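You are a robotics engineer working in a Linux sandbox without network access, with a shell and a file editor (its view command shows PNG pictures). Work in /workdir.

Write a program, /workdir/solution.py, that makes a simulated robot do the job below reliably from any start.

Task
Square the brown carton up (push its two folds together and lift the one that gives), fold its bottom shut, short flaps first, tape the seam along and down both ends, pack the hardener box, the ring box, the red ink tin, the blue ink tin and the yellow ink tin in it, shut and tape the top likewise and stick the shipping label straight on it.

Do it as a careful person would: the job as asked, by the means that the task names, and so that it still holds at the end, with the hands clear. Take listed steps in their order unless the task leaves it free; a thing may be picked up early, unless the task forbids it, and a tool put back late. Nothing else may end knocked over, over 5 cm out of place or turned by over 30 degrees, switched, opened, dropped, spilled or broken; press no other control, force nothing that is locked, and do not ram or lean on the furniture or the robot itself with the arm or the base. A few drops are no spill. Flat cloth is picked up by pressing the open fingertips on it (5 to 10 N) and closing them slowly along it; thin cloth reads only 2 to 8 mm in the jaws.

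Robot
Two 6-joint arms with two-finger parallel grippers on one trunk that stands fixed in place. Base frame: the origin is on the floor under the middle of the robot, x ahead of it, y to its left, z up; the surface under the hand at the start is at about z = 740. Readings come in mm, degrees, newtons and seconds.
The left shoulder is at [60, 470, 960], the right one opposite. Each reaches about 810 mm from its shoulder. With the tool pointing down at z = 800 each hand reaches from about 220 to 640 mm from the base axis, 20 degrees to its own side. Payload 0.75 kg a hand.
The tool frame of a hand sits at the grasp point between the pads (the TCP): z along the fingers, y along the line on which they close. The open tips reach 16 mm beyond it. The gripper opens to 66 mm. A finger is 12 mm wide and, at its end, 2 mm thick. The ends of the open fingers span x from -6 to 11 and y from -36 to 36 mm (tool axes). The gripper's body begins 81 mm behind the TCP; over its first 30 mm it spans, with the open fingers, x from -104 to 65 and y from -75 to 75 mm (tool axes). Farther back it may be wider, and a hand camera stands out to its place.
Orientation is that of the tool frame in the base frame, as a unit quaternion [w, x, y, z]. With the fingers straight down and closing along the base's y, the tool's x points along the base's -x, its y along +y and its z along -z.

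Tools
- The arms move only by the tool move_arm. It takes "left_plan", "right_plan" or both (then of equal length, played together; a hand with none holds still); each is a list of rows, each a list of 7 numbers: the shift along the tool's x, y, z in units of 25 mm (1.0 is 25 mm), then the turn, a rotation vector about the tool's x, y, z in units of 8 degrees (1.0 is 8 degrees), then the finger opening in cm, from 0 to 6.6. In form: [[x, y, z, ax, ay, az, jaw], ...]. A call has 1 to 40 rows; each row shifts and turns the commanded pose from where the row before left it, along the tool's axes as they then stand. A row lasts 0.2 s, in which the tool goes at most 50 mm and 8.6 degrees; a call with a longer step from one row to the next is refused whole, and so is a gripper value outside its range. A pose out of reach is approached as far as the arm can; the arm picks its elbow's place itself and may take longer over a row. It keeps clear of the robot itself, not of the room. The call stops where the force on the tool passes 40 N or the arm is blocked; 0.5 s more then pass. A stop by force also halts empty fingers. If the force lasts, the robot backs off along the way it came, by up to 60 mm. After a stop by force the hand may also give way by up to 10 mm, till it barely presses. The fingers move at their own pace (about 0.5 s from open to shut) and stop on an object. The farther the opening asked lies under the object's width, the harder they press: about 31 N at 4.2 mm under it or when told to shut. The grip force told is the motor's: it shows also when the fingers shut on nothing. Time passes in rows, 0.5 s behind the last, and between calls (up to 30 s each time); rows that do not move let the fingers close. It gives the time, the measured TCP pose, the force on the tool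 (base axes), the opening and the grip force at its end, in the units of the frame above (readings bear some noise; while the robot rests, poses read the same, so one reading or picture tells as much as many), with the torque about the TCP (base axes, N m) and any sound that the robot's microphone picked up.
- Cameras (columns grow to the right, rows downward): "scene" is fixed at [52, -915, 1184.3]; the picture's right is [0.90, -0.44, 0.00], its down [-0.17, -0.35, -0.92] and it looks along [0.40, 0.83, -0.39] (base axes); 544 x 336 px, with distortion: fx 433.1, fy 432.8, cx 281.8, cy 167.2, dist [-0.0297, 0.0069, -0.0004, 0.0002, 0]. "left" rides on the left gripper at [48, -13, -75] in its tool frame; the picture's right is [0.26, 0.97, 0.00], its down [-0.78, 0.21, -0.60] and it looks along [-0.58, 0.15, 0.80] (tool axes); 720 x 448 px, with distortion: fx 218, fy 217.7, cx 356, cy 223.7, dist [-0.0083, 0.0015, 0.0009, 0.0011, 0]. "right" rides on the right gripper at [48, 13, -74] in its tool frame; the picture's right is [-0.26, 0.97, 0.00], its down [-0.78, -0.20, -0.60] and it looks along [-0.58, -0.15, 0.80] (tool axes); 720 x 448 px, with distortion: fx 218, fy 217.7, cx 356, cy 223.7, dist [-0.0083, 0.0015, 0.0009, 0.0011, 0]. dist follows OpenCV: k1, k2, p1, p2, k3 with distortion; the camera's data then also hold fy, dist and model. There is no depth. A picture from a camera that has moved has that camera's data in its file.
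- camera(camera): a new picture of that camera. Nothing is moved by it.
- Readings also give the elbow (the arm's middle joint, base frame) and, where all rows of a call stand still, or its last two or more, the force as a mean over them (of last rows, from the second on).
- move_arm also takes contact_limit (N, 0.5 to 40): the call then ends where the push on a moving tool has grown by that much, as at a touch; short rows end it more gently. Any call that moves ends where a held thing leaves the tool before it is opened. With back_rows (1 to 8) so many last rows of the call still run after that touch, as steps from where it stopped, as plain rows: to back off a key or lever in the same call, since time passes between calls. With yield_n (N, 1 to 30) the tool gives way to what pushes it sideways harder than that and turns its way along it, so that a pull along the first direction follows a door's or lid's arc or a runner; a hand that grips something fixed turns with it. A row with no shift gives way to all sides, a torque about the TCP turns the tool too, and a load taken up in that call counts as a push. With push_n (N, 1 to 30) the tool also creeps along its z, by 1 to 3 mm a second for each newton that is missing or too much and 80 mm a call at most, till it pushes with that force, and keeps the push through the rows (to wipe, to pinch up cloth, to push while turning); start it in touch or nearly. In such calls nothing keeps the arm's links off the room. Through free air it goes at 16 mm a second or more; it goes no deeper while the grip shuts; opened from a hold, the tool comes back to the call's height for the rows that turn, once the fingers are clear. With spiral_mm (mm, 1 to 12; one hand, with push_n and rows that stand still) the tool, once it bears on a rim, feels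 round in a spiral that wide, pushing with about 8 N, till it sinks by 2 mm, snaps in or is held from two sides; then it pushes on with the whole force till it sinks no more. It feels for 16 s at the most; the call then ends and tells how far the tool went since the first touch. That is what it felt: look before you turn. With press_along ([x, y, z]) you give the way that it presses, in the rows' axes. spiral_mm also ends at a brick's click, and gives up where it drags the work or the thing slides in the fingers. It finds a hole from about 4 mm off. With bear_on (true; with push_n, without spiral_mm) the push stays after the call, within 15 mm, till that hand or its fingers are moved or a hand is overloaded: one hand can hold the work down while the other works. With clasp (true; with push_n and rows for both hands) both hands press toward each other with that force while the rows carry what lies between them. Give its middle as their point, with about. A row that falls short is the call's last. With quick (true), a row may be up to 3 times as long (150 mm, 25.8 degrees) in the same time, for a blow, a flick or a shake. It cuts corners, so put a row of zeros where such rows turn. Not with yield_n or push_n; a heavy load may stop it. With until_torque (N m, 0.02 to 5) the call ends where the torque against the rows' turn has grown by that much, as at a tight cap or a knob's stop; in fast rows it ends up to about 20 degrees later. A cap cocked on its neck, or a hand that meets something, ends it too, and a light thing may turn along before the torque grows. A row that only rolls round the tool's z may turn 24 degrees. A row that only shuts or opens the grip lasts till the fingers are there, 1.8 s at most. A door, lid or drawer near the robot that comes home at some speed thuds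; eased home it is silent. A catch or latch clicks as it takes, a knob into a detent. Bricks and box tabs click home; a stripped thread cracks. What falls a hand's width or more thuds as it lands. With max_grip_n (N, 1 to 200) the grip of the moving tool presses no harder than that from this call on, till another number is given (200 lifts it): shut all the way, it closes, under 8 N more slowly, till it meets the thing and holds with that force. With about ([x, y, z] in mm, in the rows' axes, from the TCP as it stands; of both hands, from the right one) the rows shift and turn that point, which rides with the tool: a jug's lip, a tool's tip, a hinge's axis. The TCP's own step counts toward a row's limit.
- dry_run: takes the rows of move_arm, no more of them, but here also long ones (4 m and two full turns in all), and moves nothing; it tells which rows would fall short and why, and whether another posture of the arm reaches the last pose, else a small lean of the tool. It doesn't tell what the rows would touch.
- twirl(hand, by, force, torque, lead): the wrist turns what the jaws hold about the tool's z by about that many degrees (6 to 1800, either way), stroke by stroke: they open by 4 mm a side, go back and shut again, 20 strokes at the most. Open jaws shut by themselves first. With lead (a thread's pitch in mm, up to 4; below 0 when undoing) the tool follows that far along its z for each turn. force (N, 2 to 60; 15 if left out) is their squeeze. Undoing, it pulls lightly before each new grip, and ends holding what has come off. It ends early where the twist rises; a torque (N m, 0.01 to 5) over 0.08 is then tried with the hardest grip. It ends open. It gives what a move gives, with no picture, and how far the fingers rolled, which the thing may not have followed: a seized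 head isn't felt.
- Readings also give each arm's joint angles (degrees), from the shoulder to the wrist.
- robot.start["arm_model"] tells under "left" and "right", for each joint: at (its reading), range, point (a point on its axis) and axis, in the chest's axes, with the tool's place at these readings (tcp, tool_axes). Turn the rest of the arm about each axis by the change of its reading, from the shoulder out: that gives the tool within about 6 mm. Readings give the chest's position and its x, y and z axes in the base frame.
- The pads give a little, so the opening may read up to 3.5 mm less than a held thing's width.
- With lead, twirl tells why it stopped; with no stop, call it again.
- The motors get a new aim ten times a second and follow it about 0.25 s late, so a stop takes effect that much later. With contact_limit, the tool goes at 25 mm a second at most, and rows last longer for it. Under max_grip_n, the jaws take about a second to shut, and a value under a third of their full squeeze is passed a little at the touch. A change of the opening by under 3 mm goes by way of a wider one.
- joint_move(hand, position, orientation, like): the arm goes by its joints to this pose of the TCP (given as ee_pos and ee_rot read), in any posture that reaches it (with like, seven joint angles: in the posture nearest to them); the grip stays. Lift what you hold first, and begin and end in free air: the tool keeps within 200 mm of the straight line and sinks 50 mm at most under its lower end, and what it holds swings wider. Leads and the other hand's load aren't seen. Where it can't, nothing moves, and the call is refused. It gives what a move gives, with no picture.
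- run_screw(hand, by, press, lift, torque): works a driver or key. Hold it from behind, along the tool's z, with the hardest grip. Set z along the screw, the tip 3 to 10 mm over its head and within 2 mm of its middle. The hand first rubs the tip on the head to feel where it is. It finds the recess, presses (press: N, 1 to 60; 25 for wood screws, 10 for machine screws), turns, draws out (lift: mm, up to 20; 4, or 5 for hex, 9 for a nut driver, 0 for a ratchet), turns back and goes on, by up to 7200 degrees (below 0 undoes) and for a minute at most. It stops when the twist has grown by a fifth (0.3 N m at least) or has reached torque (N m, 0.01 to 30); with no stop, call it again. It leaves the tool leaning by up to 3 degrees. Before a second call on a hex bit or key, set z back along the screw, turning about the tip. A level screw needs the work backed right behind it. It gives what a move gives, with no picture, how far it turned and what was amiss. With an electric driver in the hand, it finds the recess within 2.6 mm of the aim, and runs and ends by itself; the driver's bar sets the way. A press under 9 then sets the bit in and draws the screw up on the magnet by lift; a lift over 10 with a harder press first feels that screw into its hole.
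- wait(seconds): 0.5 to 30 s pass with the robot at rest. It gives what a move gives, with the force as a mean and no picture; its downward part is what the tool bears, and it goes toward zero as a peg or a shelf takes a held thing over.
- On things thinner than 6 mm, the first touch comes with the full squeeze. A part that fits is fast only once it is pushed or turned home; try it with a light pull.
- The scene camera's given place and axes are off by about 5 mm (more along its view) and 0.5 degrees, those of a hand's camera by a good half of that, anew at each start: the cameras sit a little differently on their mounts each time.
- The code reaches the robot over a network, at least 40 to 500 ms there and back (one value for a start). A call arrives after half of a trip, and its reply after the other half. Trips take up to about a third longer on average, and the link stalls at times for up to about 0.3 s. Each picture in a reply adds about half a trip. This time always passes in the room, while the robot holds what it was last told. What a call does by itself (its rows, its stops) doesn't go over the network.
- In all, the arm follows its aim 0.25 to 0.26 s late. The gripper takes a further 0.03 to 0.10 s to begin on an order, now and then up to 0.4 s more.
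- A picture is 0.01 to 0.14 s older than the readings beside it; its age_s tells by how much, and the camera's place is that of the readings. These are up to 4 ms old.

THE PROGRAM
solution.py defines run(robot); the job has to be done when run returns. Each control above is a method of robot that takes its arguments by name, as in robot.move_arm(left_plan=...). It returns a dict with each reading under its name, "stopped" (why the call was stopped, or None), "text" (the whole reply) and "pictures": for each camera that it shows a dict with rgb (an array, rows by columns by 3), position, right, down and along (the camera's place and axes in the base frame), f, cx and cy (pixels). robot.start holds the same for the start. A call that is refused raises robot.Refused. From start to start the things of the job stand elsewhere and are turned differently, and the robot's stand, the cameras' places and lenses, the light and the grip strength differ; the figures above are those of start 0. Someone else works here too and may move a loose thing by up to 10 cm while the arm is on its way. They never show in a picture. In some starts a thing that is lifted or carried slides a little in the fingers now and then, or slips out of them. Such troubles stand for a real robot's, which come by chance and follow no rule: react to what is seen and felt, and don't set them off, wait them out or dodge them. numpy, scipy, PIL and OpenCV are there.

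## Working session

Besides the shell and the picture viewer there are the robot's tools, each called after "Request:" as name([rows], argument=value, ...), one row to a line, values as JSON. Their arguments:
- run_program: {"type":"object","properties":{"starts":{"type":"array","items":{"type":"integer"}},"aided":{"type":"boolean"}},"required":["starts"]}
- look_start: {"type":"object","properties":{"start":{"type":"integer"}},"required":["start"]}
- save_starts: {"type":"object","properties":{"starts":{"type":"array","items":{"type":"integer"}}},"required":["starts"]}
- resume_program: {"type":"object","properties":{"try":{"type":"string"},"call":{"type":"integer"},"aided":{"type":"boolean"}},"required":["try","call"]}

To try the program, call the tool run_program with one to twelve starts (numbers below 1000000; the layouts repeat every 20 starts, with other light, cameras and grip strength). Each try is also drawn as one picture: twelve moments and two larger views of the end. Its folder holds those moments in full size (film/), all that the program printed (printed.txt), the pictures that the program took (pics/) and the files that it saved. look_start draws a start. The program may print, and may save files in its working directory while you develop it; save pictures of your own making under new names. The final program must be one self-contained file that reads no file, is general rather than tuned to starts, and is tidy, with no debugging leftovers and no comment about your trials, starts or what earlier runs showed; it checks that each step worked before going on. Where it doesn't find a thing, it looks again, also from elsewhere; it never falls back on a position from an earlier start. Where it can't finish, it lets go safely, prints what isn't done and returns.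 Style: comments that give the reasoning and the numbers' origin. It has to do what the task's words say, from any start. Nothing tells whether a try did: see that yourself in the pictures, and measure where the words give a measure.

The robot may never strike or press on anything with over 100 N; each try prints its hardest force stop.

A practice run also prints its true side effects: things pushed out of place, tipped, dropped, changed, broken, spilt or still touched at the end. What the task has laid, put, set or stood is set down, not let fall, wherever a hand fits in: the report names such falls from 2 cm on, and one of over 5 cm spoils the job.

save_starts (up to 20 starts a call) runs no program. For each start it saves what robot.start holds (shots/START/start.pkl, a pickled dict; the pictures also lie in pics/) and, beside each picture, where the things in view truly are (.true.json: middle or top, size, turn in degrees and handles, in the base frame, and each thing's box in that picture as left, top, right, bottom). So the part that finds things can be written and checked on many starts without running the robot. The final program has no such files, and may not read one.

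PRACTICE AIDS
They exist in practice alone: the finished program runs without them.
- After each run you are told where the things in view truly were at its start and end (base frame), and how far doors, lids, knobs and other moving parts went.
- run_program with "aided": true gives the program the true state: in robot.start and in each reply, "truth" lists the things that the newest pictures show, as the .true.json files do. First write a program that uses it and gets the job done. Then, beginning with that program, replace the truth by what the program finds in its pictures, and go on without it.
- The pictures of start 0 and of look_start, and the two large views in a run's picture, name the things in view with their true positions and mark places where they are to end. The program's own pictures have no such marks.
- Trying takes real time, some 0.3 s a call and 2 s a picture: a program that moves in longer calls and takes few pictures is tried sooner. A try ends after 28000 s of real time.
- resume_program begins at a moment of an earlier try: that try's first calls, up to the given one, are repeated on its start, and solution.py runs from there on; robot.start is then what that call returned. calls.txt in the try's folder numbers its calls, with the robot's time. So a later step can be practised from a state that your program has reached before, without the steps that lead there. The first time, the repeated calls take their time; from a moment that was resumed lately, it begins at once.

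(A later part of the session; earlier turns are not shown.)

Request:
run_program(starts=[174,175,176,177,178,179,180,181,182,183,184,187])

```text
start 174: the program ran to its end; ended at 1106 s after 609 calls; force stops 0; side effects: none; picture: runs/113_start174/film.png
truly, at the start (base frame, mm): hardener box middle [532.0, 246.0, 756.0], turned 84.0 degrees; brown carton inside top [385.0, -120.0, 823.0], turned -90.0 degrees; ring box middle [452.0, 120.0, 752.0], turned -109.0 degrees; ink tin middle [364.0, 134.0, 760.0], turned 41.0 degrees; ink tin middle [356.0, 317.0, 760.0], turned -73.0 degrees; ink tin middle [320.0, 224.0, 760.0], turned -2.0 degrees; shipping label middle [570.0, 110.0, 815.0], turned -90.0 degrees; brown carton left bottom flap middle [343.0, -90.0, 748.0], turned to 0.0 degrees (shut 90.0, open 0.0); brown carton front bottom flap middle [339.0, -120.0, 742.0], turned to 0.0 degrees (shut 90.0, open 0.0); brown carton left wall middle [430.0, -90.0, 748.0], turned to 2.0 degrees (shut 90.0, open 0.0); brown carton back bottom flap middle [339.0, -280.0, 751.0], turned to 0.0 degrees (shut 90.0, open 0.0); brown carton left top flap middle [517.0, -90.0, 748.0], turned to 0.0 degrees (shut 90.0, open 0.0); brown carton front top flap middle [521.0, -120.0, 742.0], turned to 0.0 degrees (shut 90.0, open 0.0); brown carton right bottom flap middle [343.0, -310.0, 745.0], turned to -0.0 degrees (shut 90.0, open 0.0); brown carton back wall middle [430.0, -280.0, 751.0], turned to 178.0 degrees (shut 90.0, open 0.0); brown carton right wall middle [430.0, -310.0, 745.0], turned to 2.0 degrees (shut 90.0, open 0.0)
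truly, at the end (base frame, mm): brown carton middle [321.0, -156.0, 792.0], turned 148.0 degrees; shipping label middle [382.0, -52.0, 845.0], turned -121.0 degrees; brown carton front top flap middle [342.0, -122.0, 843.0], turned to 90.3 degrees (shut 90.0, open 0.0); brown carton left top flap middle [422.0, -124.0, 837.0], turned to 93.5 degrees (shut 90.0, open 0.0); brown carton right top flap middle [302.0, -47.0, 835.0], turned to 96.5 degrees (shut 90.0, open 0.0); brown carton back top flap middle [382.0, -49.0, 843.0], turned to 90.5 degrees (shut 90.0, open 0.0); brown carton right wall middle [267.0, -27.0, 792.0], turned to 88.5 degrees (shut 90.0, open 0.0); brown carton left wall middle [457.0, -144.0, 792.0], turned to 88.5 degrees (shut 90.0, open 0.0); brown carton back wall middle [403.0, -15.0, 792.0], turned to 91.5 degrees (shut 90.0, open 0.0); label feeder middle [596.0, 110.0, 777.0], turned -90.0 degrees
truly, parts that move: brown carton left bottom flap turns from 90 (shut) to 0 (open) degrees: 0 at the start, 0 to 167.2 on the way, 89.8 at the end; brown carton front bottom flap turns from 90 (shut) to 0 (open) degrees: 0 at the start, -1.5 to 90.7 on the way, 90 at the end; brown carton left wall turns from 90 (shut) to 0 (open) degrees: 2 at the start, 2 to 135 on the way, 88.5 at the end; brown carton back bottom flap turns from 90 (shut) to 0 (open) degrees: 0 at the start, -1.5 to 90.7 on the way, 90 at the end; brown carton left top flap turns from 90 (shut) to 0 (open) degrees: 0 at the start, 0 to 158.7 on the way, 93.5 at the end; brown carton front top flap turns from 90 (shut) to 0 (open) degrees: 0 at the start, -53 to 90.4 on the way, 90.3 at the end; brown carton right bottom flap turns from 90 (shut) to 0 (open) degrees: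 -0 at the start, -0 to 164.8 on the way, 89.8 at the end; brown carton back wall turns from 90 (shut) to 0 (open) degrees: 178 at the start, 45 to 178 on the way, 91.5 at the end
The carton is packed, taped at bottom and top, and labelled.

start 175: the program ran to its end; ended at 1163 s after 619 calls; force stops 0; side effects: none; picture: runs/113_start175/film.png
truly, at the start (base frame, mm): brown carton middle [416.0, -191.0, 742.0], turned -125.0 degrees; hardener box middle [533.0, 260.0, 756.0], turned 163.0 degrees; brown carton inside top [379.0, -166.0, 823.0], turned -125.0 degrees; ring box middle [372.0, 65.0, 752.0], turned -57.0 degrees; ink tin middle [281.0, 41.0, 760.0], turned 86.0 degrees; ink tin middle [303.0, 280.0, 760.0], turned 174.0 degrees; ink tin middle [326.0, 170.0, 760.0], turned -109.0 degrees; shipping label middle [514.0, 59.0, 815.0], turned -101.0 degrees; label feeder middle [539.0, 54.0, 777.0], turned -101.0 degrees; brown carton left bottom flap middle [361.0, -117.0, 748.0], turned to 0.0 degrees (shut 90.0, open 0.0); brown carton front bottom flap middle [341.0, -139.0, 742.0], turned to 0.0 degrees (shut 90.0, open 0.0); brown carton left wall middle [433.0, -167.0, 748.0], turned to 2.0 degrees (shut 90.0, open 0.0); brown carton back bottom flap middle [250.0, -271.0, 751.0], turned to 0.0 degrees (shut 90.0, open 0.0); brown carton back wall middle [325.0, -323.0, 751.0], turned to 178.0 degrees (shut 90.0, open 0.0); brown carton left top flap middle [505.0, -216.0, 748.0], turned to 0.0 degrees (shut 90.0, open 0.0); brown carton front top flap middle [491.0, -243.0, 742.0], turned to 0.0 degrees (shut 90.0, open 0.0)
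truly, at the end (base frame, mm): brown carton middle [330.0, -164.0, 792.0], turned 153.0 degrees; shipping label middle [383.0, -50.0, 845.0], turned -117.0 degrees; brown carton front top flap middle [348.0, -128.0, 843.0], turned to 90.4 degrees (shut 90.0, open 0.0); brown carton left top flap middle [429.0, -123.0, 838.0], turned to 91.8 degrees (shut 90.0, open 0.0); brown carton right top flap middle [303.0, -58.0, 834.0], turned to 96.9 degrees (shut 90.0, open 0.0); brown carton back top flap middle [384.0, -54.0, 843.0], turned to 90.4 degrees (shut 90.0, open 0.0); brown carton left wall middle [466.0, -142.0, 792.0], turned to 89.3 degrees (shut 90.0, open 0.0); brown carton right wall middle [267.0, -40.0, 792.0], turned to 89.3 degrees (shut 90.0, open 0.0); brown carton back wall middle [403.0, -17.0, 792.0], turned to 90.7 degrees (shut 90.0, open 0.0); label feeder middle [539.0, 54.0, 777.0], turned -101.0 degrees
truly, parts that move: brown carton left bottom flap turns from 90 (shut) to 0 (open) degrees: 0 at the start, 0 to 164.4 on the way, 89.8 at the end; brown carton front bottom flap turns from 90 (shut) to 0 (open) degrees: 0 at the start, -1.4 to 90.7 on the way, 90 at the end; brown carton left wall turns from 90 (shut) to 0 (open) degrees: 2 at the start, 2 to 135 on the way, 89.3 at the end; brown carton back bottom flap turns from 90 (shut) to 0 (open) degrees: 0 at the start, -1.5 to 90.7 on the way, 90 at the end; brown carton back wall turns from 90 (shut) to 0 (open) degrees: 178 at the start, 45 to 178 on the way, 90.7 at the end; brown carton left top flap turns from 90 (shut) to 0 (open) degrees: 0 at the start, 0 to 146.3 on the way, 91.8 at the end; brown carton front top flap turns from 90 (shut) to 0 (open) degrees: 0 at the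 start, -56.9 to 90.6 on the way, 90.4 at the end; brown carton back top flap turns from 90 (shut) to 0 (open) degrees: 0 at the start, -50.7 to 90.6 on the way, 90.4 at the end
The carton is packed, taped at bottom and top, and labelled.

start 176: the program ran to its end; ended at 1251 s after 660 calls; force stops 0; side effects: none; picture: runs/113_start176/film.png
truly, at the start (base frame, mm): brown carton middle [330.0, -170.0, 742.0], turned -90.0 degrees; hardener box middle [370.0, 192.0, 756.0], turned 105.0 degrees; brown carton inside top [285.0, -170.0, 823.0], turned -90.0 degrees; ring box middle [361.0, -20.0, 752.0], turned 10.0 degrees; ink tin middle [222.0, 5.0, 760.0], turned -2.0 degrees; ink tin middle [228.0, 90.0, 760.0], turned -2.0 degrees; ink tin middle [259.0, 260.0, 760.0], turned -158.0 degrees; shipping label middle [470.0, 60.0, 815.0], turned -90.0 degrees; brown carton left wall middle [330.0, -140.0, 748.0], turned to 2.0 degrees (shut 90.0, open 0.0); label feeder middle [496.0, 60.0, 777.0], turned -90.0 degrees; brown carton left bottom flap middle [243.0, -140.0, 748.0], turned to 0.0 degrees (shut 90.0, open 0.0); brown carton front bottom flap middle [239.0, -170.0, 742.0], turned to 0.0 degrees (shut 90.0, open 0.0); brown carton left top flap middle [417.0, -140.0, 748.0], turned to 0.0 degrees (shut 90.0, open 0.0); brown carton front top flap middle [421.0, -170.0, 742.0], turned to 0.0 degrees (shut 90.0, open 0.0); brown carton back wall middle [330.0, -330.0, 751.0], turned to 178.0 degrees (shut 90.0, open 0.0); brown carton back bottom flap middle [239.0, -330.0, 751.0], turned to 0.0 degrees (shut 90.0, open 0.0)
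truly, at the end (base frame, mm): brown carton middle [332.0, -175.0, 792.0], turned 152.0 degrees; shipping label middle [390.0, -67.0, 845.0], turned -119.0 degrees; brown carton front top flap middle [351.0, -139.0, 843.0], turned to 90.5 degrees (shut 90.0, open 0.0); brown carton left top flap middle [435.0, -137.0, 833.0], turned to 98.2 degrees (shut 90.0, open 0.0); brown carton right top flap middle [308.0, -70.0, 835.0], turned to 95.4 degrees (shut 90.0, open 0.0); brown carton back top flap middle [392.0, -68.0, 843.0], turned to 90.7 degrees (shut 90.0, open 0.0); brown carton right wall middle [273.0, -50.0, 792.0], turned to 90.4 degrees (shut 90.0, open 0.0); brown carton left wall middle [470.0, -157.0, 792.0], turned to 90.4 degrees (shut 90.0, open 0.0); brown carton back wall middle [411.0, -32.0, 792.0], turned to 89.6 degrees (shut 90.0, open 0.0); label feeder middle [496.0, 60.0, 777.0], turned -90.0 degrees
truly, parts that move: brown carton left wall turns from 90 (shut) to 0 (open) degrees: 2 at the start, 2 to 114.9 on the way, 90.4 at the end; brown carton left bottom flap turns from 90 (shut) to 0 (open) degrees: 0 at the start, 0 to 166.4 on the way, 89.7 at the end; brown carton front bottom flap turns from 90 (shut) to 0 (open) degrees: 0 at the start, -1.5 to 90.7 on the way, 90 at the end; brown carton left top flap turns from 90 (shut) to 0 (open) degrees: 0 at the start, 0 to 162.4 on the way, 98.2 at the end; brown carton front top flap turns from 90 (shut) to 0 (open) degrees: 0 at the start, -54.2 to 90.7 on the way, 90.5 at the end; brown carton back wall turns from 90 (shut) to 0 (open) degrees: 178 at the start, 45 to 178 on the way, 89.6 at the end; brown carton back bottom flap turns from 90 (shut) to 0 (open) degrees: 0 at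 the start, -1.5 to 90.7 on the way, 90 at the end; brown carton back top flap turns from 90 (shut) to 0 (open) degrees: 0 at the start, -52.4 to 90.8 on the way, 90.7 at the end
The carton is packed, taped at bottom and top, and labelled.

start 177: the program ran to its end; ended at 1088 s after 667 calls; force stops 0; side effects: none; picture: runs/113_start177/film.png
truly, at the start (base frame, mm): brown carton middle [424.0, -214.0, 742.0], turned -100.0 degrees; hardener box middle [329.0, 229.0, 756.0], turned -44.0 degrees; brown carton inside top [380.0, -205.0, 823.0], turned -100.0 degrees; ring box middle [438.0, -19.0, 752.0], turned 91.0 degrees; ink tin middle [344.0, -17.0, 760.0], turned -18.0 degrees; ink tin middle [465.0, 111.0, 760.0], turned -159.0 degrees; ink tin middle [382.0, 102.0, 760.0], turned -82.0 degrees; shipping label middle [549.0, 61.0, 815.0], turned -91.0 degrees; brown carton left wall middle [430.0, -184.0, 748.0], turned to 2.0 degrees (shut 90.0, open 0.0); brown carton left bottom flap middle [344.0, -168.0, 748.0], turned to 0.0 degrees (shut 90.0, open 0.0); brown carton front bottom flap middle [334.0, -197.0, 742.0], turned to 0.0 degrees (shut 90.0, open 0.0); label feeder middle [575.0, 60.0, 777.0], turned -91.0 degrees; brown carton back wall middle [395.0, -371.0, 751.0], turned to 178.0 degrees (shut 90.0, open 0.0); brown carton back bottom flap middle [305.0, -354.0, 751.0], turned to 0.0 degrees (shut 90.0, open 0.0); brown carton left top flap middle [516.0, -200.0, 748.0], turned to 0.0 degrees (shut 90.0, open 0.0); brown carton front top flap middle [514.0, -230.0, 742.0], turned to 0.0 degrees (shut 90.0, open 0.0)
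truly, at the end (base frame, mm): brown carton middle [332.0, -158.0, 792.0], turned 151.0 degrees; shipping label middle [392.0, -50.0, 845.0], turned -118.0 degrees; brown carton front top flap middle [351.0, -123.0, 843.0], turned to 90.3 degrees (shut 90.0, open 0.0); brown carton left top flap middle [436.0, -121.0, 839.0], turned to 90.0 degrees (shut 90.0, open 0.0); brown carton back top flap middle [394.0, -52.0, 843.0], turned to 90.3 degrees (shut 90.0, open 0.0); brown carton right top flap middle [310.0, -54.0, 836.0], turned to 94.9 degrees (shut 90.0, open 0.0); brown carton left wall middle [471.0, -141.0, 792.0], turned to 91.3 degrees (shut 90.0, open 0.0); brown carton right wall middle [275.0, -33.0, 792.0], turned to 91.3 degrees (shut 90.0, open 0.0); brown carton back wall middle [414.0, -17.0, 792.0], turned to 88.7 degrees (shut 90.0, open 0.0); label feeder middle [575.0, 60.0, 777.0], turned -91.0 degrees
truly, parts that move: brown carton left wall turns from 90 (shut) to 0 (open) degrees: 2 at the start, 2 to 115.5 on the way, 91.3 at the end; brown carton left bottom flap turns from 90 (shut) to 0 (open) degrees: 0 at the start, 0 to 156.4 on the way, 89.7 at the end; brown carton front bottom flap turns from 90 (shut) to 0 (open) degrees: 0 at the start, -1.5 to 90.4 on the way, 90 at the end; brown carton back wall turns from 90 (shut) to 0 (open) degrees: 178 at the start, 45 to 178 on the way, 88.7 at the end; brown carton back bottom flap turns from 90 (shut) to 0 (open) degrees: 0 at the start, -1.5 to 90.4 on the way, 90 at the end; brown carton left top flap turns from 90 (shut) to 0 (open) degrees: 0 at the start, 0 to 146.4 on the way, 90 at the end; brown carton front top flap turns from 90 (shut) to 0 (open) degrees: 0 at the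 start, -52.1 to 90.5 on the way, 90.3 at the end; brown carton back top flap turns from 90 (shut) to 0 (open) degrees: 0 at the start, -55.4 to 90.4 on the way, 90.3 at the end
The carton is packed, taped at bottom and top, and labelled.

start 178: the program ran to its end; ended at 1189 s after 642 calls; force stops 0; side effects: none; picture: runs/113_start178/film.png
truly, at the start (base frame, mm): brown carton middle [304.0, -153.0, 742.0], turned -92.0 degrees; hardener box middle [335.0, 230.0, 756.0], turned 79.0 degrees; brown carton inside top [260.0, -151.0, 823.0], turned -92.0 degrees; ring box middle [304.0, 92.0, 752.0], turned -8.0 degrees; ink tin middle [260.0, 15.0, 760.0], turned 6.0 degrees; ink tin middle [219.0, 92.0, 760.0], turned 3.0 degrees; ink tin middle [246.0, 203.0, 760.0], turned -6.0 degrees; shipping label middle [490.0, 101.0, 815.0], turned -114.0 degrees; brown carton left top flap middle [393.0, -127.0, 748.0], turned to 0.0 degrees (shut 90.0, open 0.0); brown carton front top flap middle [395.0, -157.0, 742.0], turned to 0.0 degrees (shut 90.0, open 0.0); brown carton left wall middle [305.0, -123.0, 748.0], turned to 2.0 degrees (shut 90.0, open 0.0); label feeder middle [513.0, 91.0, 777.0], turned -114.0 degrees; brown carton back top flap middle [389.0, -317.0, 751.0], turned to 0.0 degrees (shut 90.0, open 0.0); brown carton left bottom flap middle [218.0, -119.0, 748.0], turned to 0.0 degrees (shut 90.0, open 0.0); brown carton back wall middle [298.0, -313.0, 751.0], turned to 178.0 degrees (shut 90.0, open 0.0); brown carton front bottom flap middle [213.0, -149.0, 742.0], turned to 0.0 degrees (shut 90.0, open 0.0)
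truly, at the end (base frame, mm): brown carton middle [336.0, -166.0, 792.0], turned 153.0 degrees; shipping label middle [391.0, -55.0, 845.0], turned -117.0 degrees; brown carton front top flap middle [355.0, -129.0, 843.0], turned to 90.3 degrees (shut 90.0, open 0.0); brown carton left top flap middle [435.0, -125.0, 838.0], turned to 92.1 degrees (shut 90.0, open 0.0); brown carton right top flap middle [309.0, -59.0, 836.0], turned to 94.2 degrees (shut 90.0, open 0.0); brown carton back top flap middle [389.0, -55.0, 843.0], turned to 90.4 degrees (shut 90.0, open 0.0); brown carton left wall middle [472.0, -143.0, 792.0], turned to 88.8 degrees (shut 90.0, open 0.0); brown carton right wall middle [272.0, -41.0, 792.0], turned to 88.8 degrees (shut 90.0, open 0.0); brown carton back wall middle [408.0, -18.0, 792.0], turned to 91.2 degrees (shut 90.0, open 0.0); label feeder middle [513.0, 91.0, 777.0], turned -114.0 degrees; carton leaflet middle [704.0, -247.0, 873.0], turned -90.0 degrees
truly, parts that move: brown carton left top flap turns from 90 (shut) to 0 (open) degrees: 0 at the start, 0 to 161.6 on the way, 92.1 at the end; brown carton front top flap turns from 90 (shut) to 0 (open) degrees: 0 at the start, -55.6 to 90.5 on the way, 90.3 at the end; brown carton left wall turns from 90 (shut) to 0 (open) degrees: 2 at the start, 2 to 135 on the way, 88.8 at the end; brown carton back top flap turns from 90 (shut) to 0 (open) degrees: 0 at the start, -53.7 to 90.5 on the way, 90.4 at the end; brown carton left bottom flap turns from 90 (shut) to 0 (open) degrees: 0 at the start, -0.5 to 157.7 on the way, 89.7 at the end; brown carton back wall turns from 90 (shut) to 0 (open) degrees: 178 at the start, 45 to 178 on the way, 91.2 at the end; brown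 carton front bottom flap turns from 90 (shut) to 0 (open) degrees: 0 at the start, -1.5 to 90.5 on the way, 90 at the end; brown carton back bottom flap turns from 90 (shut) to 0 (open) degrees: 0 at the start, -1.5 to 90.6 on the way, 90 at the end
The carton is packed, taped at bottom and top, and labelled.

start 179: the program ran to its end; ended at 1078 s after 646 calls; force stops 0; side effects: none; picture: runs/113_start179/film.png
truly, at the start (base frame, mm): brown carton middle [383.0, -134.0, 742.0], turned -87.0 degrees; hardener box middle [385.0, 304.0, 756.0], turned 80.0 degrees; brown carton inside top [339.0, -136.0, 823.0], turned -87.0 degrees; ring box middle [368.0, 128.0, 752.0], turned -78.0 degrees; ink tin middle [255.0, 55.0, 760.0], turned 9.0 degrees; ink tin middle [287.0, 146.0, 760.0], turned -3.0 degrees; ink tin middle [297.0, 237.0, 760.0], turned 158.0 degrees; shipping label middle [541.0, 66.0, 815.0], turned -118.0 degrees; brown carton left wall middle [382.0, -103.0, 748.0], turned to 2.0 degrees (shut 90.0, open 0.0); brown carton left bottom flap middle [294.0, -108.0, 748.0], turned to 0.0 degrees (shut 90.0, open 0.0); brown carton front bottom flap middle [292.0, -138.0, 742.0], turned to 0.0 degrees (shut 90.0, open 0.0); brown carton left top flap middle [469.0, -99.0, 748.0], turned to 0.0 degrees (shut 90.0, open 0.0); brown carton front top flap middle [474.0, -129.0, 742.0], turned to 0.0 degrees (shut 90.0, open 0.0); brown carton back wall middle [392.0, -293.0, 751.0], turned to 178.0 degrees (shut 90.0, open 0.0); brown carton back bottom flap middle [300.0, -298.0, 751.0], turned to 0.0 degrees (shut 90.0, open 0.0); brown carton back top flap middle [483.0, -288.0, 751.0], turned to 0.0 degrees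 (shut 90.0, open 0.0)
truly, at the end (base frame, mm): brown carton middle [325.0, -163.0, 792.0], turned 151.0 degrees; shipping label middle [383.0, -54.0, 845.0], turned -119.0 degrees; brown carton front top flap middle [344.0, -127.0, 843.0], turned to 90.4 degrees (shut 90.0, open 0.0); brown carton left top flap middle [428.0, -125.0, 836.0], turned to 94.4 degrees (shut 90.0, open 0.0); brown carton back top flap middle [386.0, -56.0, 843.0], turned to 90.5 degrees (shut 90.0, open 0.0); brown carton right top flap middle [302.0, -58.0, 835.0], turned to 96.2 degrees (shut 90.0, open 0.0); brown carton left wall middle [463.0, -146.0, 792.0], turned to 90.8 degrees (shut 90.0, open 0.0); brown carton right wall middle [267.0, -38.0, 792.0], turned to 90.8 degrees (shut 90.0, open 0.0); brown carton back wall middle [406.0, -21.0, 792.0], turned to 89.2 degrees (shut 90.0, open 0.0); brown carton front bottom flap middle [344.0, -127.0, 742.0], turned to 90.0 degrees (shut 90.0, open 0.0); label feeder middle [564.0, 54.0, 777.0], turned -118.0 degrees; red tape gun middle [416.0, -481.0, 769.0], turned 19.0 degrees
truly, parts that move: brown carton left wall turns from 90 (shut) to 0 (open) degrees: 2 at the start, 2 to 135 on the way, 90.8 at the end; brown carton left bottom flap turns from 90 (shut) to 0 (open) degrees: 0 at the start, 0 to 164.7 on the way, 89.8 at the end; brown carton front bottom flap turns from 90 (shut) to 0 (open) degrees: 0 at the start, 0 to 90.6 on the way, 90 at the end; brown carton left top flap turns from 90 (shut) to 0 (open) degrees: 0 at the start, 0 to 159.1 on the way, 94.4 at the end; brown carton front top flap turns from 90 (shut) to 0 (open) degrees: 0 at the start, -50.9 to 90.6 on the way, 90.4 at the end; brown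 carton back wall turns from 90 (shut) to 0 (open) degrees: 178 at the start, 45 to 178 on the way, 89.2 at the end; brown carton back bottom flap turns from 90 (shut) to 0 (open) degrees: 0 at the start, 0 to 90.7 on the way, 90.1 at the end; brown carton back top flap turns from 90 (shut) to 0 (open) degrees: 0 at the start, -55.5 to 90.6 on the way, 90.5 at the end
Trouble: the tape gun slipped out of the hand.
Trouble: the tape gun slipped out of the hand.
Trouble: the tape gun slipped out of the hand.
The carton is packed, taped at bottom and top, and labelled.

start 180: the program ran to its end; ended at 1130 s after 648 calls; force stops 0; side effects: none; picture: runs/113_start180/film.png
truly, at the start (base frame, mm): brown carton middle [351.0, -196.0, 742.0], turned -81.0 degrees; hardener box middle [546.0, 180.0, 756.0], turned 146.0 degrees; brown carton inside top [307.0, -203.0, 823.0], turned -81.0 degrees; ring box middle [474.0, -13.0, 752.0], turned -91.0 degrees; ink tin middle [317.0, -1.0, 760.0], turned 49.0 degrees; ink tin middle [433.0, 123.0, 760.0], turned 107.0 degrees; ink tin middle [365.0, 266.0, 760.0], turned -114.0 degrees; shipping label middle [560.0, 13.0, 815.0], turned -89.0 degrees; brown carton left wall middle [347.0, -166.0, 748.0], turned to 2.0 degrees (shut 90.0, open 0.0); brown carton left top flap middle [433.0, -153.0, 748.0], turned to 0.0 degrees (shut 90.0, open 0.0); brown carton left bottom flap middle [260.0, -180.0, 748.0], turned to 0.0 degrees (shut 90.0, open 0.0); brown carton front top flap middle [442.0, -182.0, 742.0], turned to 0.0 degrees (shut 90.0, open 0.0); brown carton front bottom flap middle [261.0, -210.0, 742.0], turned to 0.0 degrees (shut 90.0, open 0.0); brown carton back wall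 middle [376.0, -354.0, 751.0], turned to 178.0 degrees (shut 90.0, open 0.0); brown carton back top flap middle [466.0, -340.0, 751.0], turned to 0.0 degrees (shut 90.0, open 0.0); brown carton back bottom flap middle [286.0, -368.0, 751.0], turned to 0.0 degrees (shut 90.0, open 0.0)
truly, at the end (base frame, mm): brown carton middle [328.0, -175.0, 792.0], turned 150.0 degrees; shipping label middle [390.0, -70.0, 845.0], turned -121.0 degrees; brown carton front top flap middle [349.0, -140.0, 843.0], turned to 90.3 degrees (shut 90.0, open 0.0); brown carton left top flap middle [434.0, -141.0, 839.0], turned to 90.0 degrees (shut 90.0, open 0.0); brown carton right top flap middle [310.0, -71.0, 834.0], turned to 96.6 degrees (shut 90.0, open 0.0); brown carton back top flap middle [395.0, -72.0, 843.0], turned to 90.3 degrees (shut 90.0, open 0.0); brown carton right wall middle [276.0, -49.0, 792.0], turned to 91.7 degrees (shut 90.0, open 0.0); brown carton left wall middle [468.0, -163.0, 792.0], turned to 91.7 degrees (shut 90.0, open 0.0); brown carton back wall middle [416.0, -37.0, 792.0], turned to 88.3 degrees (shut 90.0, open 0.0); label feeder middle [586.0, 14.0, 777.0], turned -89.0 degrees
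truly, parts that move: brown carton left wall turns from 90 (shut) to 0 (open) degrees: 2 at the start, 2 to 114.2 on the way, 91.7 at the end; brown carton left top flap turns from 90 (shut) to 0 (open) degrees: 0 at the start, 0 to 146.4 on the way, 90 at the end; brown carton left bottom flap turns from 90 (shut) to 0 (open) degrees: 0 at the start, 0 to 164 on the way, 89.7 at the end; brown carton front top flap turns from 90 (shut) to 0 (open) degrees: 0 at the start, -54.4 to 90.5 on the way, 90.3 at the end; brown carton front bottom flap turns from 90 (shut) to 0 (open) degrees: 0 at the start, -1.5 to 90.5 on the way, 90 at the end; brown carton back wall turns from 90 (shut) to 0 (open) degrees: 178 at the start, 45 to 178 on the way, 88.3 at the end; brown carton back top flap turns from 90 (shut) to 0 (open) degrees: 0 at the start, -54 to 90.4 on the way, 90.3 at the end; brown carton back bottom flap turns from 90 (shut) to 0 (open) degrees: 0 at the start, -1.5 to 90.5 on the way, 90 at the end
The carton is packed, taped at bottom and top, and labelled.

start 181: the program ran to its end; ended at 1079 s after 600 calls; force stops 0; side effects: none; picture: runs/113_start181/film.png
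truly, at the start (base frame, mm): brown carton middle [470.0, -99.0, 742.0], turned -68.0 degrees; hardener box middle [440.0, 152.0, 756.0], turned 86.0 degrees; brown carton inside top [429.0, -115.0, 823.0], turned -68.0 degrees; ring box middle [560.0, 288.0, 752.0], turned -149.0 degrees; ink tin middle [316.0, 87.0, 760.0], turned 7.0 degrees; ink tin middle [337.0, 169.0, 760.0], turned -21.0 degrees; ink tin middle [353.0, 308.0, 760.0], turned 129.0 degrees; shipping label middle [599.0, 119.0, 815.0], turned -73.0 degrees; brown carton left bottom flap middle [378.0, -103.0, 748.0], turned to 0.0 degrees (shut 90.0, open 0.0); brown carton front bottom flap middle [385.0, -132.0, 742.0], turned to 0.0 degrees (shut 90.0, open 0.0); brown carton left wall middle [459.0, -71.0, 748.0], turned to 2.0 degrees (shut 90.0, open 0.0); brown carton left top flap middle [540.0, -38.0, 748.0], turned to 0.0 degrees (shut 90.0, open 0.0); brown carton front top flap middle [555.0, -65.0, 742.0], turned to 0.0 degrees (shut 90.0, open 0.0); brown carton back bottom flap middle [444.0, -281.0, 751.0], turned to 0.0 degrees (shut 90.0, open 0.0); brown carton back wall middle [529.0, -247.0, 751.0], turned to 178.0 degrees (shut 90.0, open 0.0); brown carton right bottom flap middle [459.0, -308.0, 745.0], turned to -0.0 degrees (shut 90.0, open 0.0)
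truly, at the end (base frame, mm): brown carton middle [335.0, -162.0, 792.0], turned 151.0 degrees; shipping label middle [391.0, -53.0, 845.0], turned -118.0 degrees; brown carton front top flap middle [355.0, -127.0, 843.0], turned to 90.2 degrees (shut 90.0, open 0.0); brown carton left top flap middle [433.0, -125.0, 839.0], turned to 90.1 degrees (shut 90.0, open 0.0); brown carton right top flap middle [310.0, -53.0, 836.0], turned to 94.1 degrees (shut 90.0, open 0.0); brown carton back top flap middle [389.0, -51.0, 843.0], turned to 90.3 degrees (shut 90.0, open 0.0); brown carton left wall middle [470.0, -143.0, 792.0], turned to 87.6 degrees (shut 90.0, open 0.0); brown carton right wall middle [274.0, -35.0, 792.0], turned to 87.6 degrees (shut 90.0, open 0.0); brown carton back wall middle [408.0, -16.0, 792.0], turned to 92.4 degrees (shut 90.0, open 0.0); brown carton front bottom flap middle [355.0, -127.0, 742.0], turned to 90.0 degrees (shut 90.0, open 0.0); red tape gun middle [487.0, -450.0, 769.0], turned 14.0 degrees
truly, parts that move: brown carton left bottom flap turns from 90 (shut) to 0 (open) degrees: 0 at the start, 0 to 165.4 on the way, 89.7 at the end; brown carton front bottom flap turns from 90 (shut) to 0 (open) degrees: 0 at the start, -1.5 to 90.5 on the way, 90 at the end; brown carton left wall turns from 90 (shut) to 0 (open) degrees: 2 at the start, 2 to 135 on the way, 87.6 at the end; brown carton left top flap turns from 90 (shut) to 0 (open) degrees: 0 at the start, 0 to 146.2 on the way, 90.1 at the end; brown carton front top flap turns from 90 (shut) to 0 (open) degrees: 0 at the start, -53.5 to 90.3 on the way, 90.2 at the end; brown carton back bottom flap turns from 90 (shut) to 0 (open) degrees: 0 at the start, -1.5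 to 90.5 on the way, 90 at the end; brown carton back wall turns from 90 (shut) to 0 (open) degrees: 178 at the start, 45 to 178 on the way, 92.4 at the end; brown carton right bottom flap turns from 90 (shut) to 0 (open) degrees: -0 at the start, -0 to 163.7 on the way, 89.8 at the end
The carton is packed, taped at bottom and top, and labelled.

start 182: the program ran to its end; ended at 1052 s after 629 calls; force stops 0; side effects: none; picture: runs/113_start182/film.png
truly, at the start (base frame, mm): brown carton middle [348.0, -116.0, 742.0], turned -93.0 degrees; hardener box middle [376.0, 311.0, 756.0], turned 22.0 degrees; brown carton inside top [304.0, -114.0, 823.0], turned -93.0 degrees; ring box middle [407.0, 53.0, 752.0], turned -162.0 degrees; ink tin middle [279.0, 57.0, 760.0], turned -16.0 degrees; ink tin middle [354.0, 161.0, 760.0], turned 30.0 degrees; ink tin middle [432.0, 135.0, 760.0], turned 3.0 degrees; shipping label middle [522.0, 93.0, 815.0], turned -105.0 degrees; brown carton left wall middle [350.0, -86.0, 748.0], turned to 2.0 degrees (shut 90.0, open 0.0); brown carton left bottom flap middle [262.0, -82.0, 748.0], turned to 0.0 degrees (shut 90.0, open 0.0); brown carton front bottom flap middle [257.0, -112.0, 742.0], turned to 0.0 degrees (shut 90.0, open 0.0); brown carton left top flap middle [437.0, -90.0, 748.0], turned to 0.0 degrees (shut 90.0, open 0.0); brown carton front top flap middle [440.0, -120.0, 742.0], turned to 0.0 degrees (shut 90.0, open 0.0); brown carton back wall middle [341.0, -276.0, 751.0], turned to 178.0 degrees (shut 90.0, open 0.0); brown carton back bottom flap middle [250.0, -272.0, 751.0], turned to 0.0 degrees (shut 90.0, open 0.0); brown carton back top flap middle [432.0, -280.0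, 751.0], turned to 0.0 degrees (shut 90.0, open 0.0)
truly, at the end (base frame, mm): brown carton middle [326.0, -160.0, 792.0], turned 152.0 degrees; shipping label middle [381.0, -50.0, 845.0], turned -118.0 degrees; brown carton front top flap middle [345.0, -124.0, 843.0], turned to 90.4 degrees (shut 90.0, open 0.0); brown carton left top flap middle [428.0, -121.0, 836.0], turned to 94.0 degrees (shut 90.0, open 0.0); brown carton back top flap middle [385.0, -52.0, 843.0], turned to 90.5 degrees (shut 90.0, open 0.0); brown carton right top flap middle [302.0, -54.0, 836.0], turned to 94.0 degrees (shut 90.0, open 0.0); brown carton left wall middle [463.0, -141.0, 792.0], turned to 90.2 degrees (shut 90.0, open 0.0); brown carton right wall middle [266.0, -34.0, 792.0], turned to 90.2 degrees (shut 90.0, open 0.0); brown carton back wall middle [404.0, -16.0, 792.0], turned to 89.8 degrees (shut 90.0, open 0.0); brown carton front bottom flap middle [345.0, -124.0, 742.0], turned to 90.0 degrees (shut 90.0, open 0.0); label feeder middle [547.0, 87.0, 777.0], turned -105.0 degrees; red tape gun middle [443.0, -454.0, 769.0], turned 14.0 degrees
truly, parts that move: brown carton left wall turns from 90 (shut) to 0 (open) degrees: 2 at the start, 2 to 135 on the way, 90.2 at the end; brown carton left bottom flap turns from 90 (shut) to 0 (open) degrees: 0 at the start, 0 to 161.3 on the way, 89.8 at the end; brown carton front bottom flap turns from 90 (shut) to 0 (open) degrees: 0 at the start, 0 to 90.6 on the way, 90 at the end; brown carton left top flap turns from 90 (shut) to 0 (open) degrees: 0 at the start, 0 to 170.3 on the way, 94 at the end; brown carton front top flap turns from 90 (shut) to 0 (open) degrees: 0 at the start, -55.2 to 90.6 on the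 way, 90.4 at the end; brown carton back wall turns from 90 (shut) to 0 (open) degrees: 178 at the start, 45 to 178 on the way, 89.8 at the end; brown carton back bottom flap turns from 90 (shut) to 0 (open) degrees: 0 at the start, 0 to 90.7 on the way, 90.3 at the end; brown carton back top flap turns from 90 (shut) to 0 (open) degrees: 0 at the start, -53.6 to 90.6 on the way, 90.5 at the end
The carton is packed, taped at bottom and top, and labelled.

start 183: the program ran to its end; ended at 1254 s after 736 calls; force stops 0; side effects: none; picture: runs/113_start183/film.png
truly, at the start (base frame, mm): brown carton middle [387.0, -225.0, 742.0], turned -77.0 degrees; hardener box middle [424.0, 220.0, 756.0], turned 122.0 degrees; brown carton inside top [344.0, -235.0, 823.0], turned -77.0 degrees; ring box middle [447.0, -31.0, 752.0], turned -15.0 degrees; ink tin middle [331.0, -44.0, 760.0], turned -61.0 degrees; ink tin middle [311.0, 72.0, 760.0], turned -17.0 degrees; ink tin middle [397.0, 89.0, 760.0], turned -13.0 degrees; shipping label middle [556.0, 157.0, 815.0], turned -74.0 degrees; brown carton left wall middle [381.0, -196.0, 748.0], turned to 2.0 degrees (shut 90.0, open 0.0); brown carton left bottom flap middle [295.0, -216.0, 748.0], turned to 0.0 degrees (shut 90.0, open 0.0); brown carton left top flap middle [466.0, -176.0, 748.0], turned to 0.0 degrees (shut 90.0, open 0.0); brown carton front bottom flap middle [299.0, -246.0, 742.0], turned to 0.0 degrees (shut 90.0, open 0.0); brown carton front top flap middle [476.0, -204.0, 742.0], turned to 0.0 degrees (shut 90.0, open 0.0); brown carton back wall middle [424.0, -381.0, 751.0], turned to 178.0 degrees (shut 90.0, open 0.0); brown carton back bottom flap middle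 [335.0, -402.0, 751.0], turned to 0.0 degrees (shut 90.0, open 0.0); brown carton back top flap middle [513.0, -360.0, 751.0], turned to 0.0 degrees (shut 90.0, open 0.0)
truly, at the end (base frame, mm): brown carton middle [332.0, -165.0, 792.0], turned 150.0 degrees; shipping label middle [393.0, -58.0, 845.0], turned -120.0 degrees; brown carton front top flap middle [352.0, -130.0, 843.0], turned to 90.3 degrees (shut 90.0, open 0.0); brown carton left top flap middle [435.0, -130.0, 839.0], turned to 90.0 degrees (shut 90.0, open 0.0); brown carton back top flap middle [394.0, -59.0, 843.0], turned to 90.3 degrees (shut 90.0, open 0.0); brown carton right top flap middle [312.0, -59.0, 836.0], turned to 94.5 degrees (shut 90.0, open 0.0); brown carton left wall middle [470.0, -151.0, 792.0], turned to 90.1 degrees (shut 90.0, open 0.0); brown carton right wall middle [277.0, -38.0, 792.0], turned to 90.1 degrees (shut 90.0, open 0.0); brown carton back wall middle [415.0, -24.0, 792.0], turned to 89.9 degrees (shut 90.0, open 0.0); carton leaflet middle [703.0, -211.0, 873.0], turned -96.0 degrees; label feeder middle [581.0, 164.0, 777.0], turned -74.0 degrees
truly, parts that move: brown carton left wall turns from 90 (shut) to 0 (open) degrees: 2 at the start, 2 to 114.3 on the way, 90.1 at the end; brown carton left bottom flap turns from 90 (shut) to 0 (open) degrees: 0 at the start, 0 to 164.6 on the way, 89.7 at the end; brown carton left top flap turns from 90 (shut) to 0 (open) degrees: 0 at the start, 0 to 146.2 on the way, 90 at the end; brown carton front bottom flap turns from 90 (shut) to 0 (open) degrees: 0 at the start, -0.2 to 90.7 on the way, 90 at the end; brown carton front top flap turns from 90 (shut) to 0 (open) degrees: 0 at the start, -54.2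 to 90.5 on the way, 90.3 at the end; brown carton back wall turns from 90 (shut) to 0 (open) degrees: 178 at the start, 45 to 178 on the way, 89.9 at the end; brown carton back bottom flap turns from 90 (shut) to 0 (open) degrees: 0 at the start, -0.5 to 90.7 on the way, 90.1 at the end; brown carton back top flap turns from 90 (shut) to 0 (open) degrees: 0 at the start, -54.1 to 90.5 on the way, 90.3 at the end
Trouble: the yellow ink tin slipped out of the hand.
The carton is packed, taped at bottom and top, and labelled.

start 184: the program ran to its end; ended at 1265 s after 606 calls; force stops 0; side effects: none; picture: runs/113_start184/film.png
truly, at the start (base frame, mm): brown carton middle [380.0, -120.0, 742.0], turned -90.0 degrees; hardener box middle [410.0, 270.0, 756.0], turned -79.0 degrees; brown carton inside top [335.0, -120.0, 823.0], turned -90.0 degrees; ring box middle [417.0, 52.0, 752.0], turned -160.0 degrees; ink tin middle [311.0, 64.0, 760.0], turned -128.0 degrees; ink tin middle [278.0, 140.0, 760.0], turned -2.0 degrees; ink tin middle [495.0, 233.0, 760.0], turned 157.0 degrees; shipping label middle [520.0, 110.0, 815.0], turned -90.0 degrees; brown carton left bottom flap middle [293.0, -90.0, 748.0], turned to 0.0 degrees (shut 90.0, open 0.0); brown carton left wall middle [380.0, -90.0, 748.0], turned to 2.0 degrees (shut 90.0, open 0.0); brown carton front bottom flap middle [289.0, -120.0, 742.0], turned to 0.0 degrees (shut 90.0, open 0.0); label feeder middle [546.0, 110.0, 777.0], turned -90.0 degrees; brown carton left top flap middle [467.0, -90.0, 748.0], turned to 0.0 degrees (shut 90.0, open 0.0); brown carton back bottom flap middle [289.0, -280.0, 751.0], turned to 0.0 degrees (shut 90.0, open 0.0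); brown carton front top flap middle [471.0, -120.0, 742.0], turned to 0.0 degrees (shut 90.0, open 0.0); brown carton back wall middle [380.0, -280.0, 751.0], turned to 178.0 degrees (shut 90.0, open 0.0)
truly, at the end (base frame, mm): brown carton middle [329.0, -157.0, 792.0], turned 151.0 degrees; shipping label middle [383.0, -48.0, 845.0], turned -119.0 degrees; brown carton front top flap middle [349.0, -121.0, 843.0], turned to 90.3 degrees (shut 90.0, open 0.0); brown carton left top flap middle [430.0, -119.0, 836.0], turned to 94.3 degrees (shut 90.0, open 0.0); brown carton back top flap middle [386.0, -48.0, 843.0], turned to 90.4 degrees (shut 90.0, open 0.0); brown carton right top flap middle [305.0, -49.0, 837.0], turned to 92.9 degrees (shut 90.0, open 0.0); brown carton left wall middle [466.0, -138.0, 792.0], turned to 89.1 degrees (shut 90.0, open 0.0); brown carton right wall middle [270.0, -30.0, 792.0], turned to 89.1 degrees (shut 90.0, open 0.0); brown carton back wall middle [406.0, -12.0, 792.0], turned to 90.9 degrees (shut 90.0, open 0.0); brown carton front bottom flap middle [349.0, -121.0, 742.0], turned to 90.0 degrees (shut 90.0, open 0.0); label feeder middle [546.0, 110.0, 777.0], turned -90.0 degrees
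truly, parts that move: brown carton left bottom flap turns from 90 (shut) to 0 (open) degrees: 0 at the start, 0 to 165.7 on the way, 89.7 at the end; brown carton left wall turns from 90 (shut) to 0 (open) degrees: 2 at the start, 2 to 135 on the way, 89.1 at the end; brown carton front bottom flap turns from 90 (shut) to 0 (open) degrees: 0 at the start, -1.5 to 90.6 on the way, 90 at the end; brown carton left top flap turns from 90 (shut) to 0 (open) degrees: 0 at the start, 0 to 163.5 on the way, 94.3 at the end; brown carton back bottom flap turns from 90 (shut) to 0 (open) degrees: 0 at the start, -1.5 to 90.7 on the way, 90 at the end; brown carton front top flap turns from 90 (shut) to 0 (open) degrees: 0 at the start, -53.1 to 90.5 on the way, 90.3 at the end; brown carton back wall turns from 90 (shut) to 0 (open) degrees: 178 at the start, 45 to 178 on the way, 90.9 at the end; brown carton back top flap turns from 90 (shut) to 0 (open) degrees: 0 at the start, -54 to 90.5 on the way, 90.4 at the end
The carton is packed, taped at bottom and top, and labelled.

start 187: the program ran to its end; ended at 1061 s after 640 calls; force stops 0; side effects: none; picture: runs/113_start187/film.png
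truly, at the start (base frame, mm): brown carton middle [289.0, -205.0, 742.0], turned -62.0 degrees; hardener box middle [343.0, 114.0, 756.0], turned -18.0 degrees; brown carton inside top [249.0, -225.0, 823.0], turned -62.0 degrees; ring box middle [349.0, 8.0, 752.0], turned 50.0 degrees; ink tin middle [244.0, 2.0, 760.0], turned -32.0 degrees; ink tin middle [232.0, 141.0, 760.0], turned -4.0 degrees; ink tin middle [460.0, 165.0, 760.0], turned 34.0 degrees; shipping label middle [513.0, 24.0, 815.0], turned -104.0 degrees; brown carton back top flap middle [444.0, -304.0, 751.0], turned to 0.0 degrees (shut 90.0, open 0.0); label feeder middle [538.0, 18.0, 777.0], turned -104.0 degrees; brown carton right top flap middle [455.0, -332.0, 745.0], turned to -0.0 degrees (shut 90.0, open 0.0); brown carton back wall middle [363.0, -346.0, 751.0], turned to 178.0 degrees (shut 90.0, open 0.0); brown carton right wall middle [377.0, -373.0, 745.0], turned to 2.0 degrees (shut 90.0, open 0.0); brown carton left top flap middle [352.0, -137.0, 748.0], turned to 0.0 degrees (shut 90.0, open 0.0); brown carton front top flap middle [370.0, -162.0, 742.0], turned to 0.0 degrees (shut 90.0, open 0.0); brown carton left wall middle [275.0, -178.0, 748.0], turned to 2.0 degrees (shut 90.0, open 0.0)
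truly, at the end (base frame, mm): brown carton middle [325.0, -163.0, 792.0], turned 152.0 degrees; shipping label middle [381.0, -51.0, 845.0], turned -119.0 degrees; brown carton front top flap middle [345.0, -127.0, 843.0], turned to 90.4 degrees (shut 90.0, open 0.0); brown carton left top flap middle [425.0, -124.0, 837.0], turned to 93.2 degrees (shut 90.0, open 0.0); brown carton back top flap middle [381.0, -53.0, 843.0], turned to 90.4 degrees (shut 90.0, open 0.0); brown carton right top flap middle [300.0, -56.0, 836.0], turned to 94.2 degrees (shut 90.0, open 0.0); brown carton left wall middle [462.0, -143.0, 792.0], turned to 89.0 degrees (shut 90.0, open 0.0); brown carton right wall middle [264.0, -38.0, 792.0], turned to 89.0 degrees (shut 90.0, open 0.0); brown carton back wall middle [400.0, -17.0, 792.0], turned to 91.0 degrees (shut 90.0, open 0.0); label feeder middle [538.0, 18.0, 777.0], turned -104.0 degrees
truly, parts that move: brown carton back top flap turns from 90 (shut) to 0 (open) degrees: 0 at the start, -54.9 to 90.5 on the way, 90.4 at the end; brown carton right top flap turns from 90 (shut) to 0 (open) degrees: -0 at the start, -0 to 163.9 on the way, 94.2 at the end; brown carton back wall turns from 90 (shut) to 0 (open) degrees: 178 at the start, 45 to 178 on the way, 91 at the end; brown carton right wall turns from 90 (shut) to 0 (open) degrees: 2 at the start, 2 to 135 on the way, 89 at the end; brown carton left top flap turns from 90 (shut) to 0 (open) degrees: 0 at the start, 0 to 158.7 on the way, 93.2 at the end; brown carton front top flap turns from 90 (shut) to 0 (open) degrees: 0 at the start, -50.7 to 90.6 on the way, 90.4 at the end; brown carton left wall turns from 90 (shut) to 0 (open) degrees: 2 at the start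, 2 to 135 on the way, 89 at the end; brown carton back bottom flap turns from 90 (shut) to 0 (open) degrees: 0 at the start, -0.6 to 90.6 on the way, 90 at the end
The carton is packed, taped at bottom and top, and labelled.
```

```bash
cd /workdir && python3 tools/verify.py 113
```

```text
174 [274, 592] 466
175 [313, 609] 484
176 [309, 652] 508
177 [348, 654] 526
178 [328, 634] 510
179 [288, 637] 458
180 [341, 638] 516
181 [290, 591] 635
182 [312, 617] 487
183 [319, 341, 722] 509
184 [295, 597] 474
187 [329, 631] 503
```

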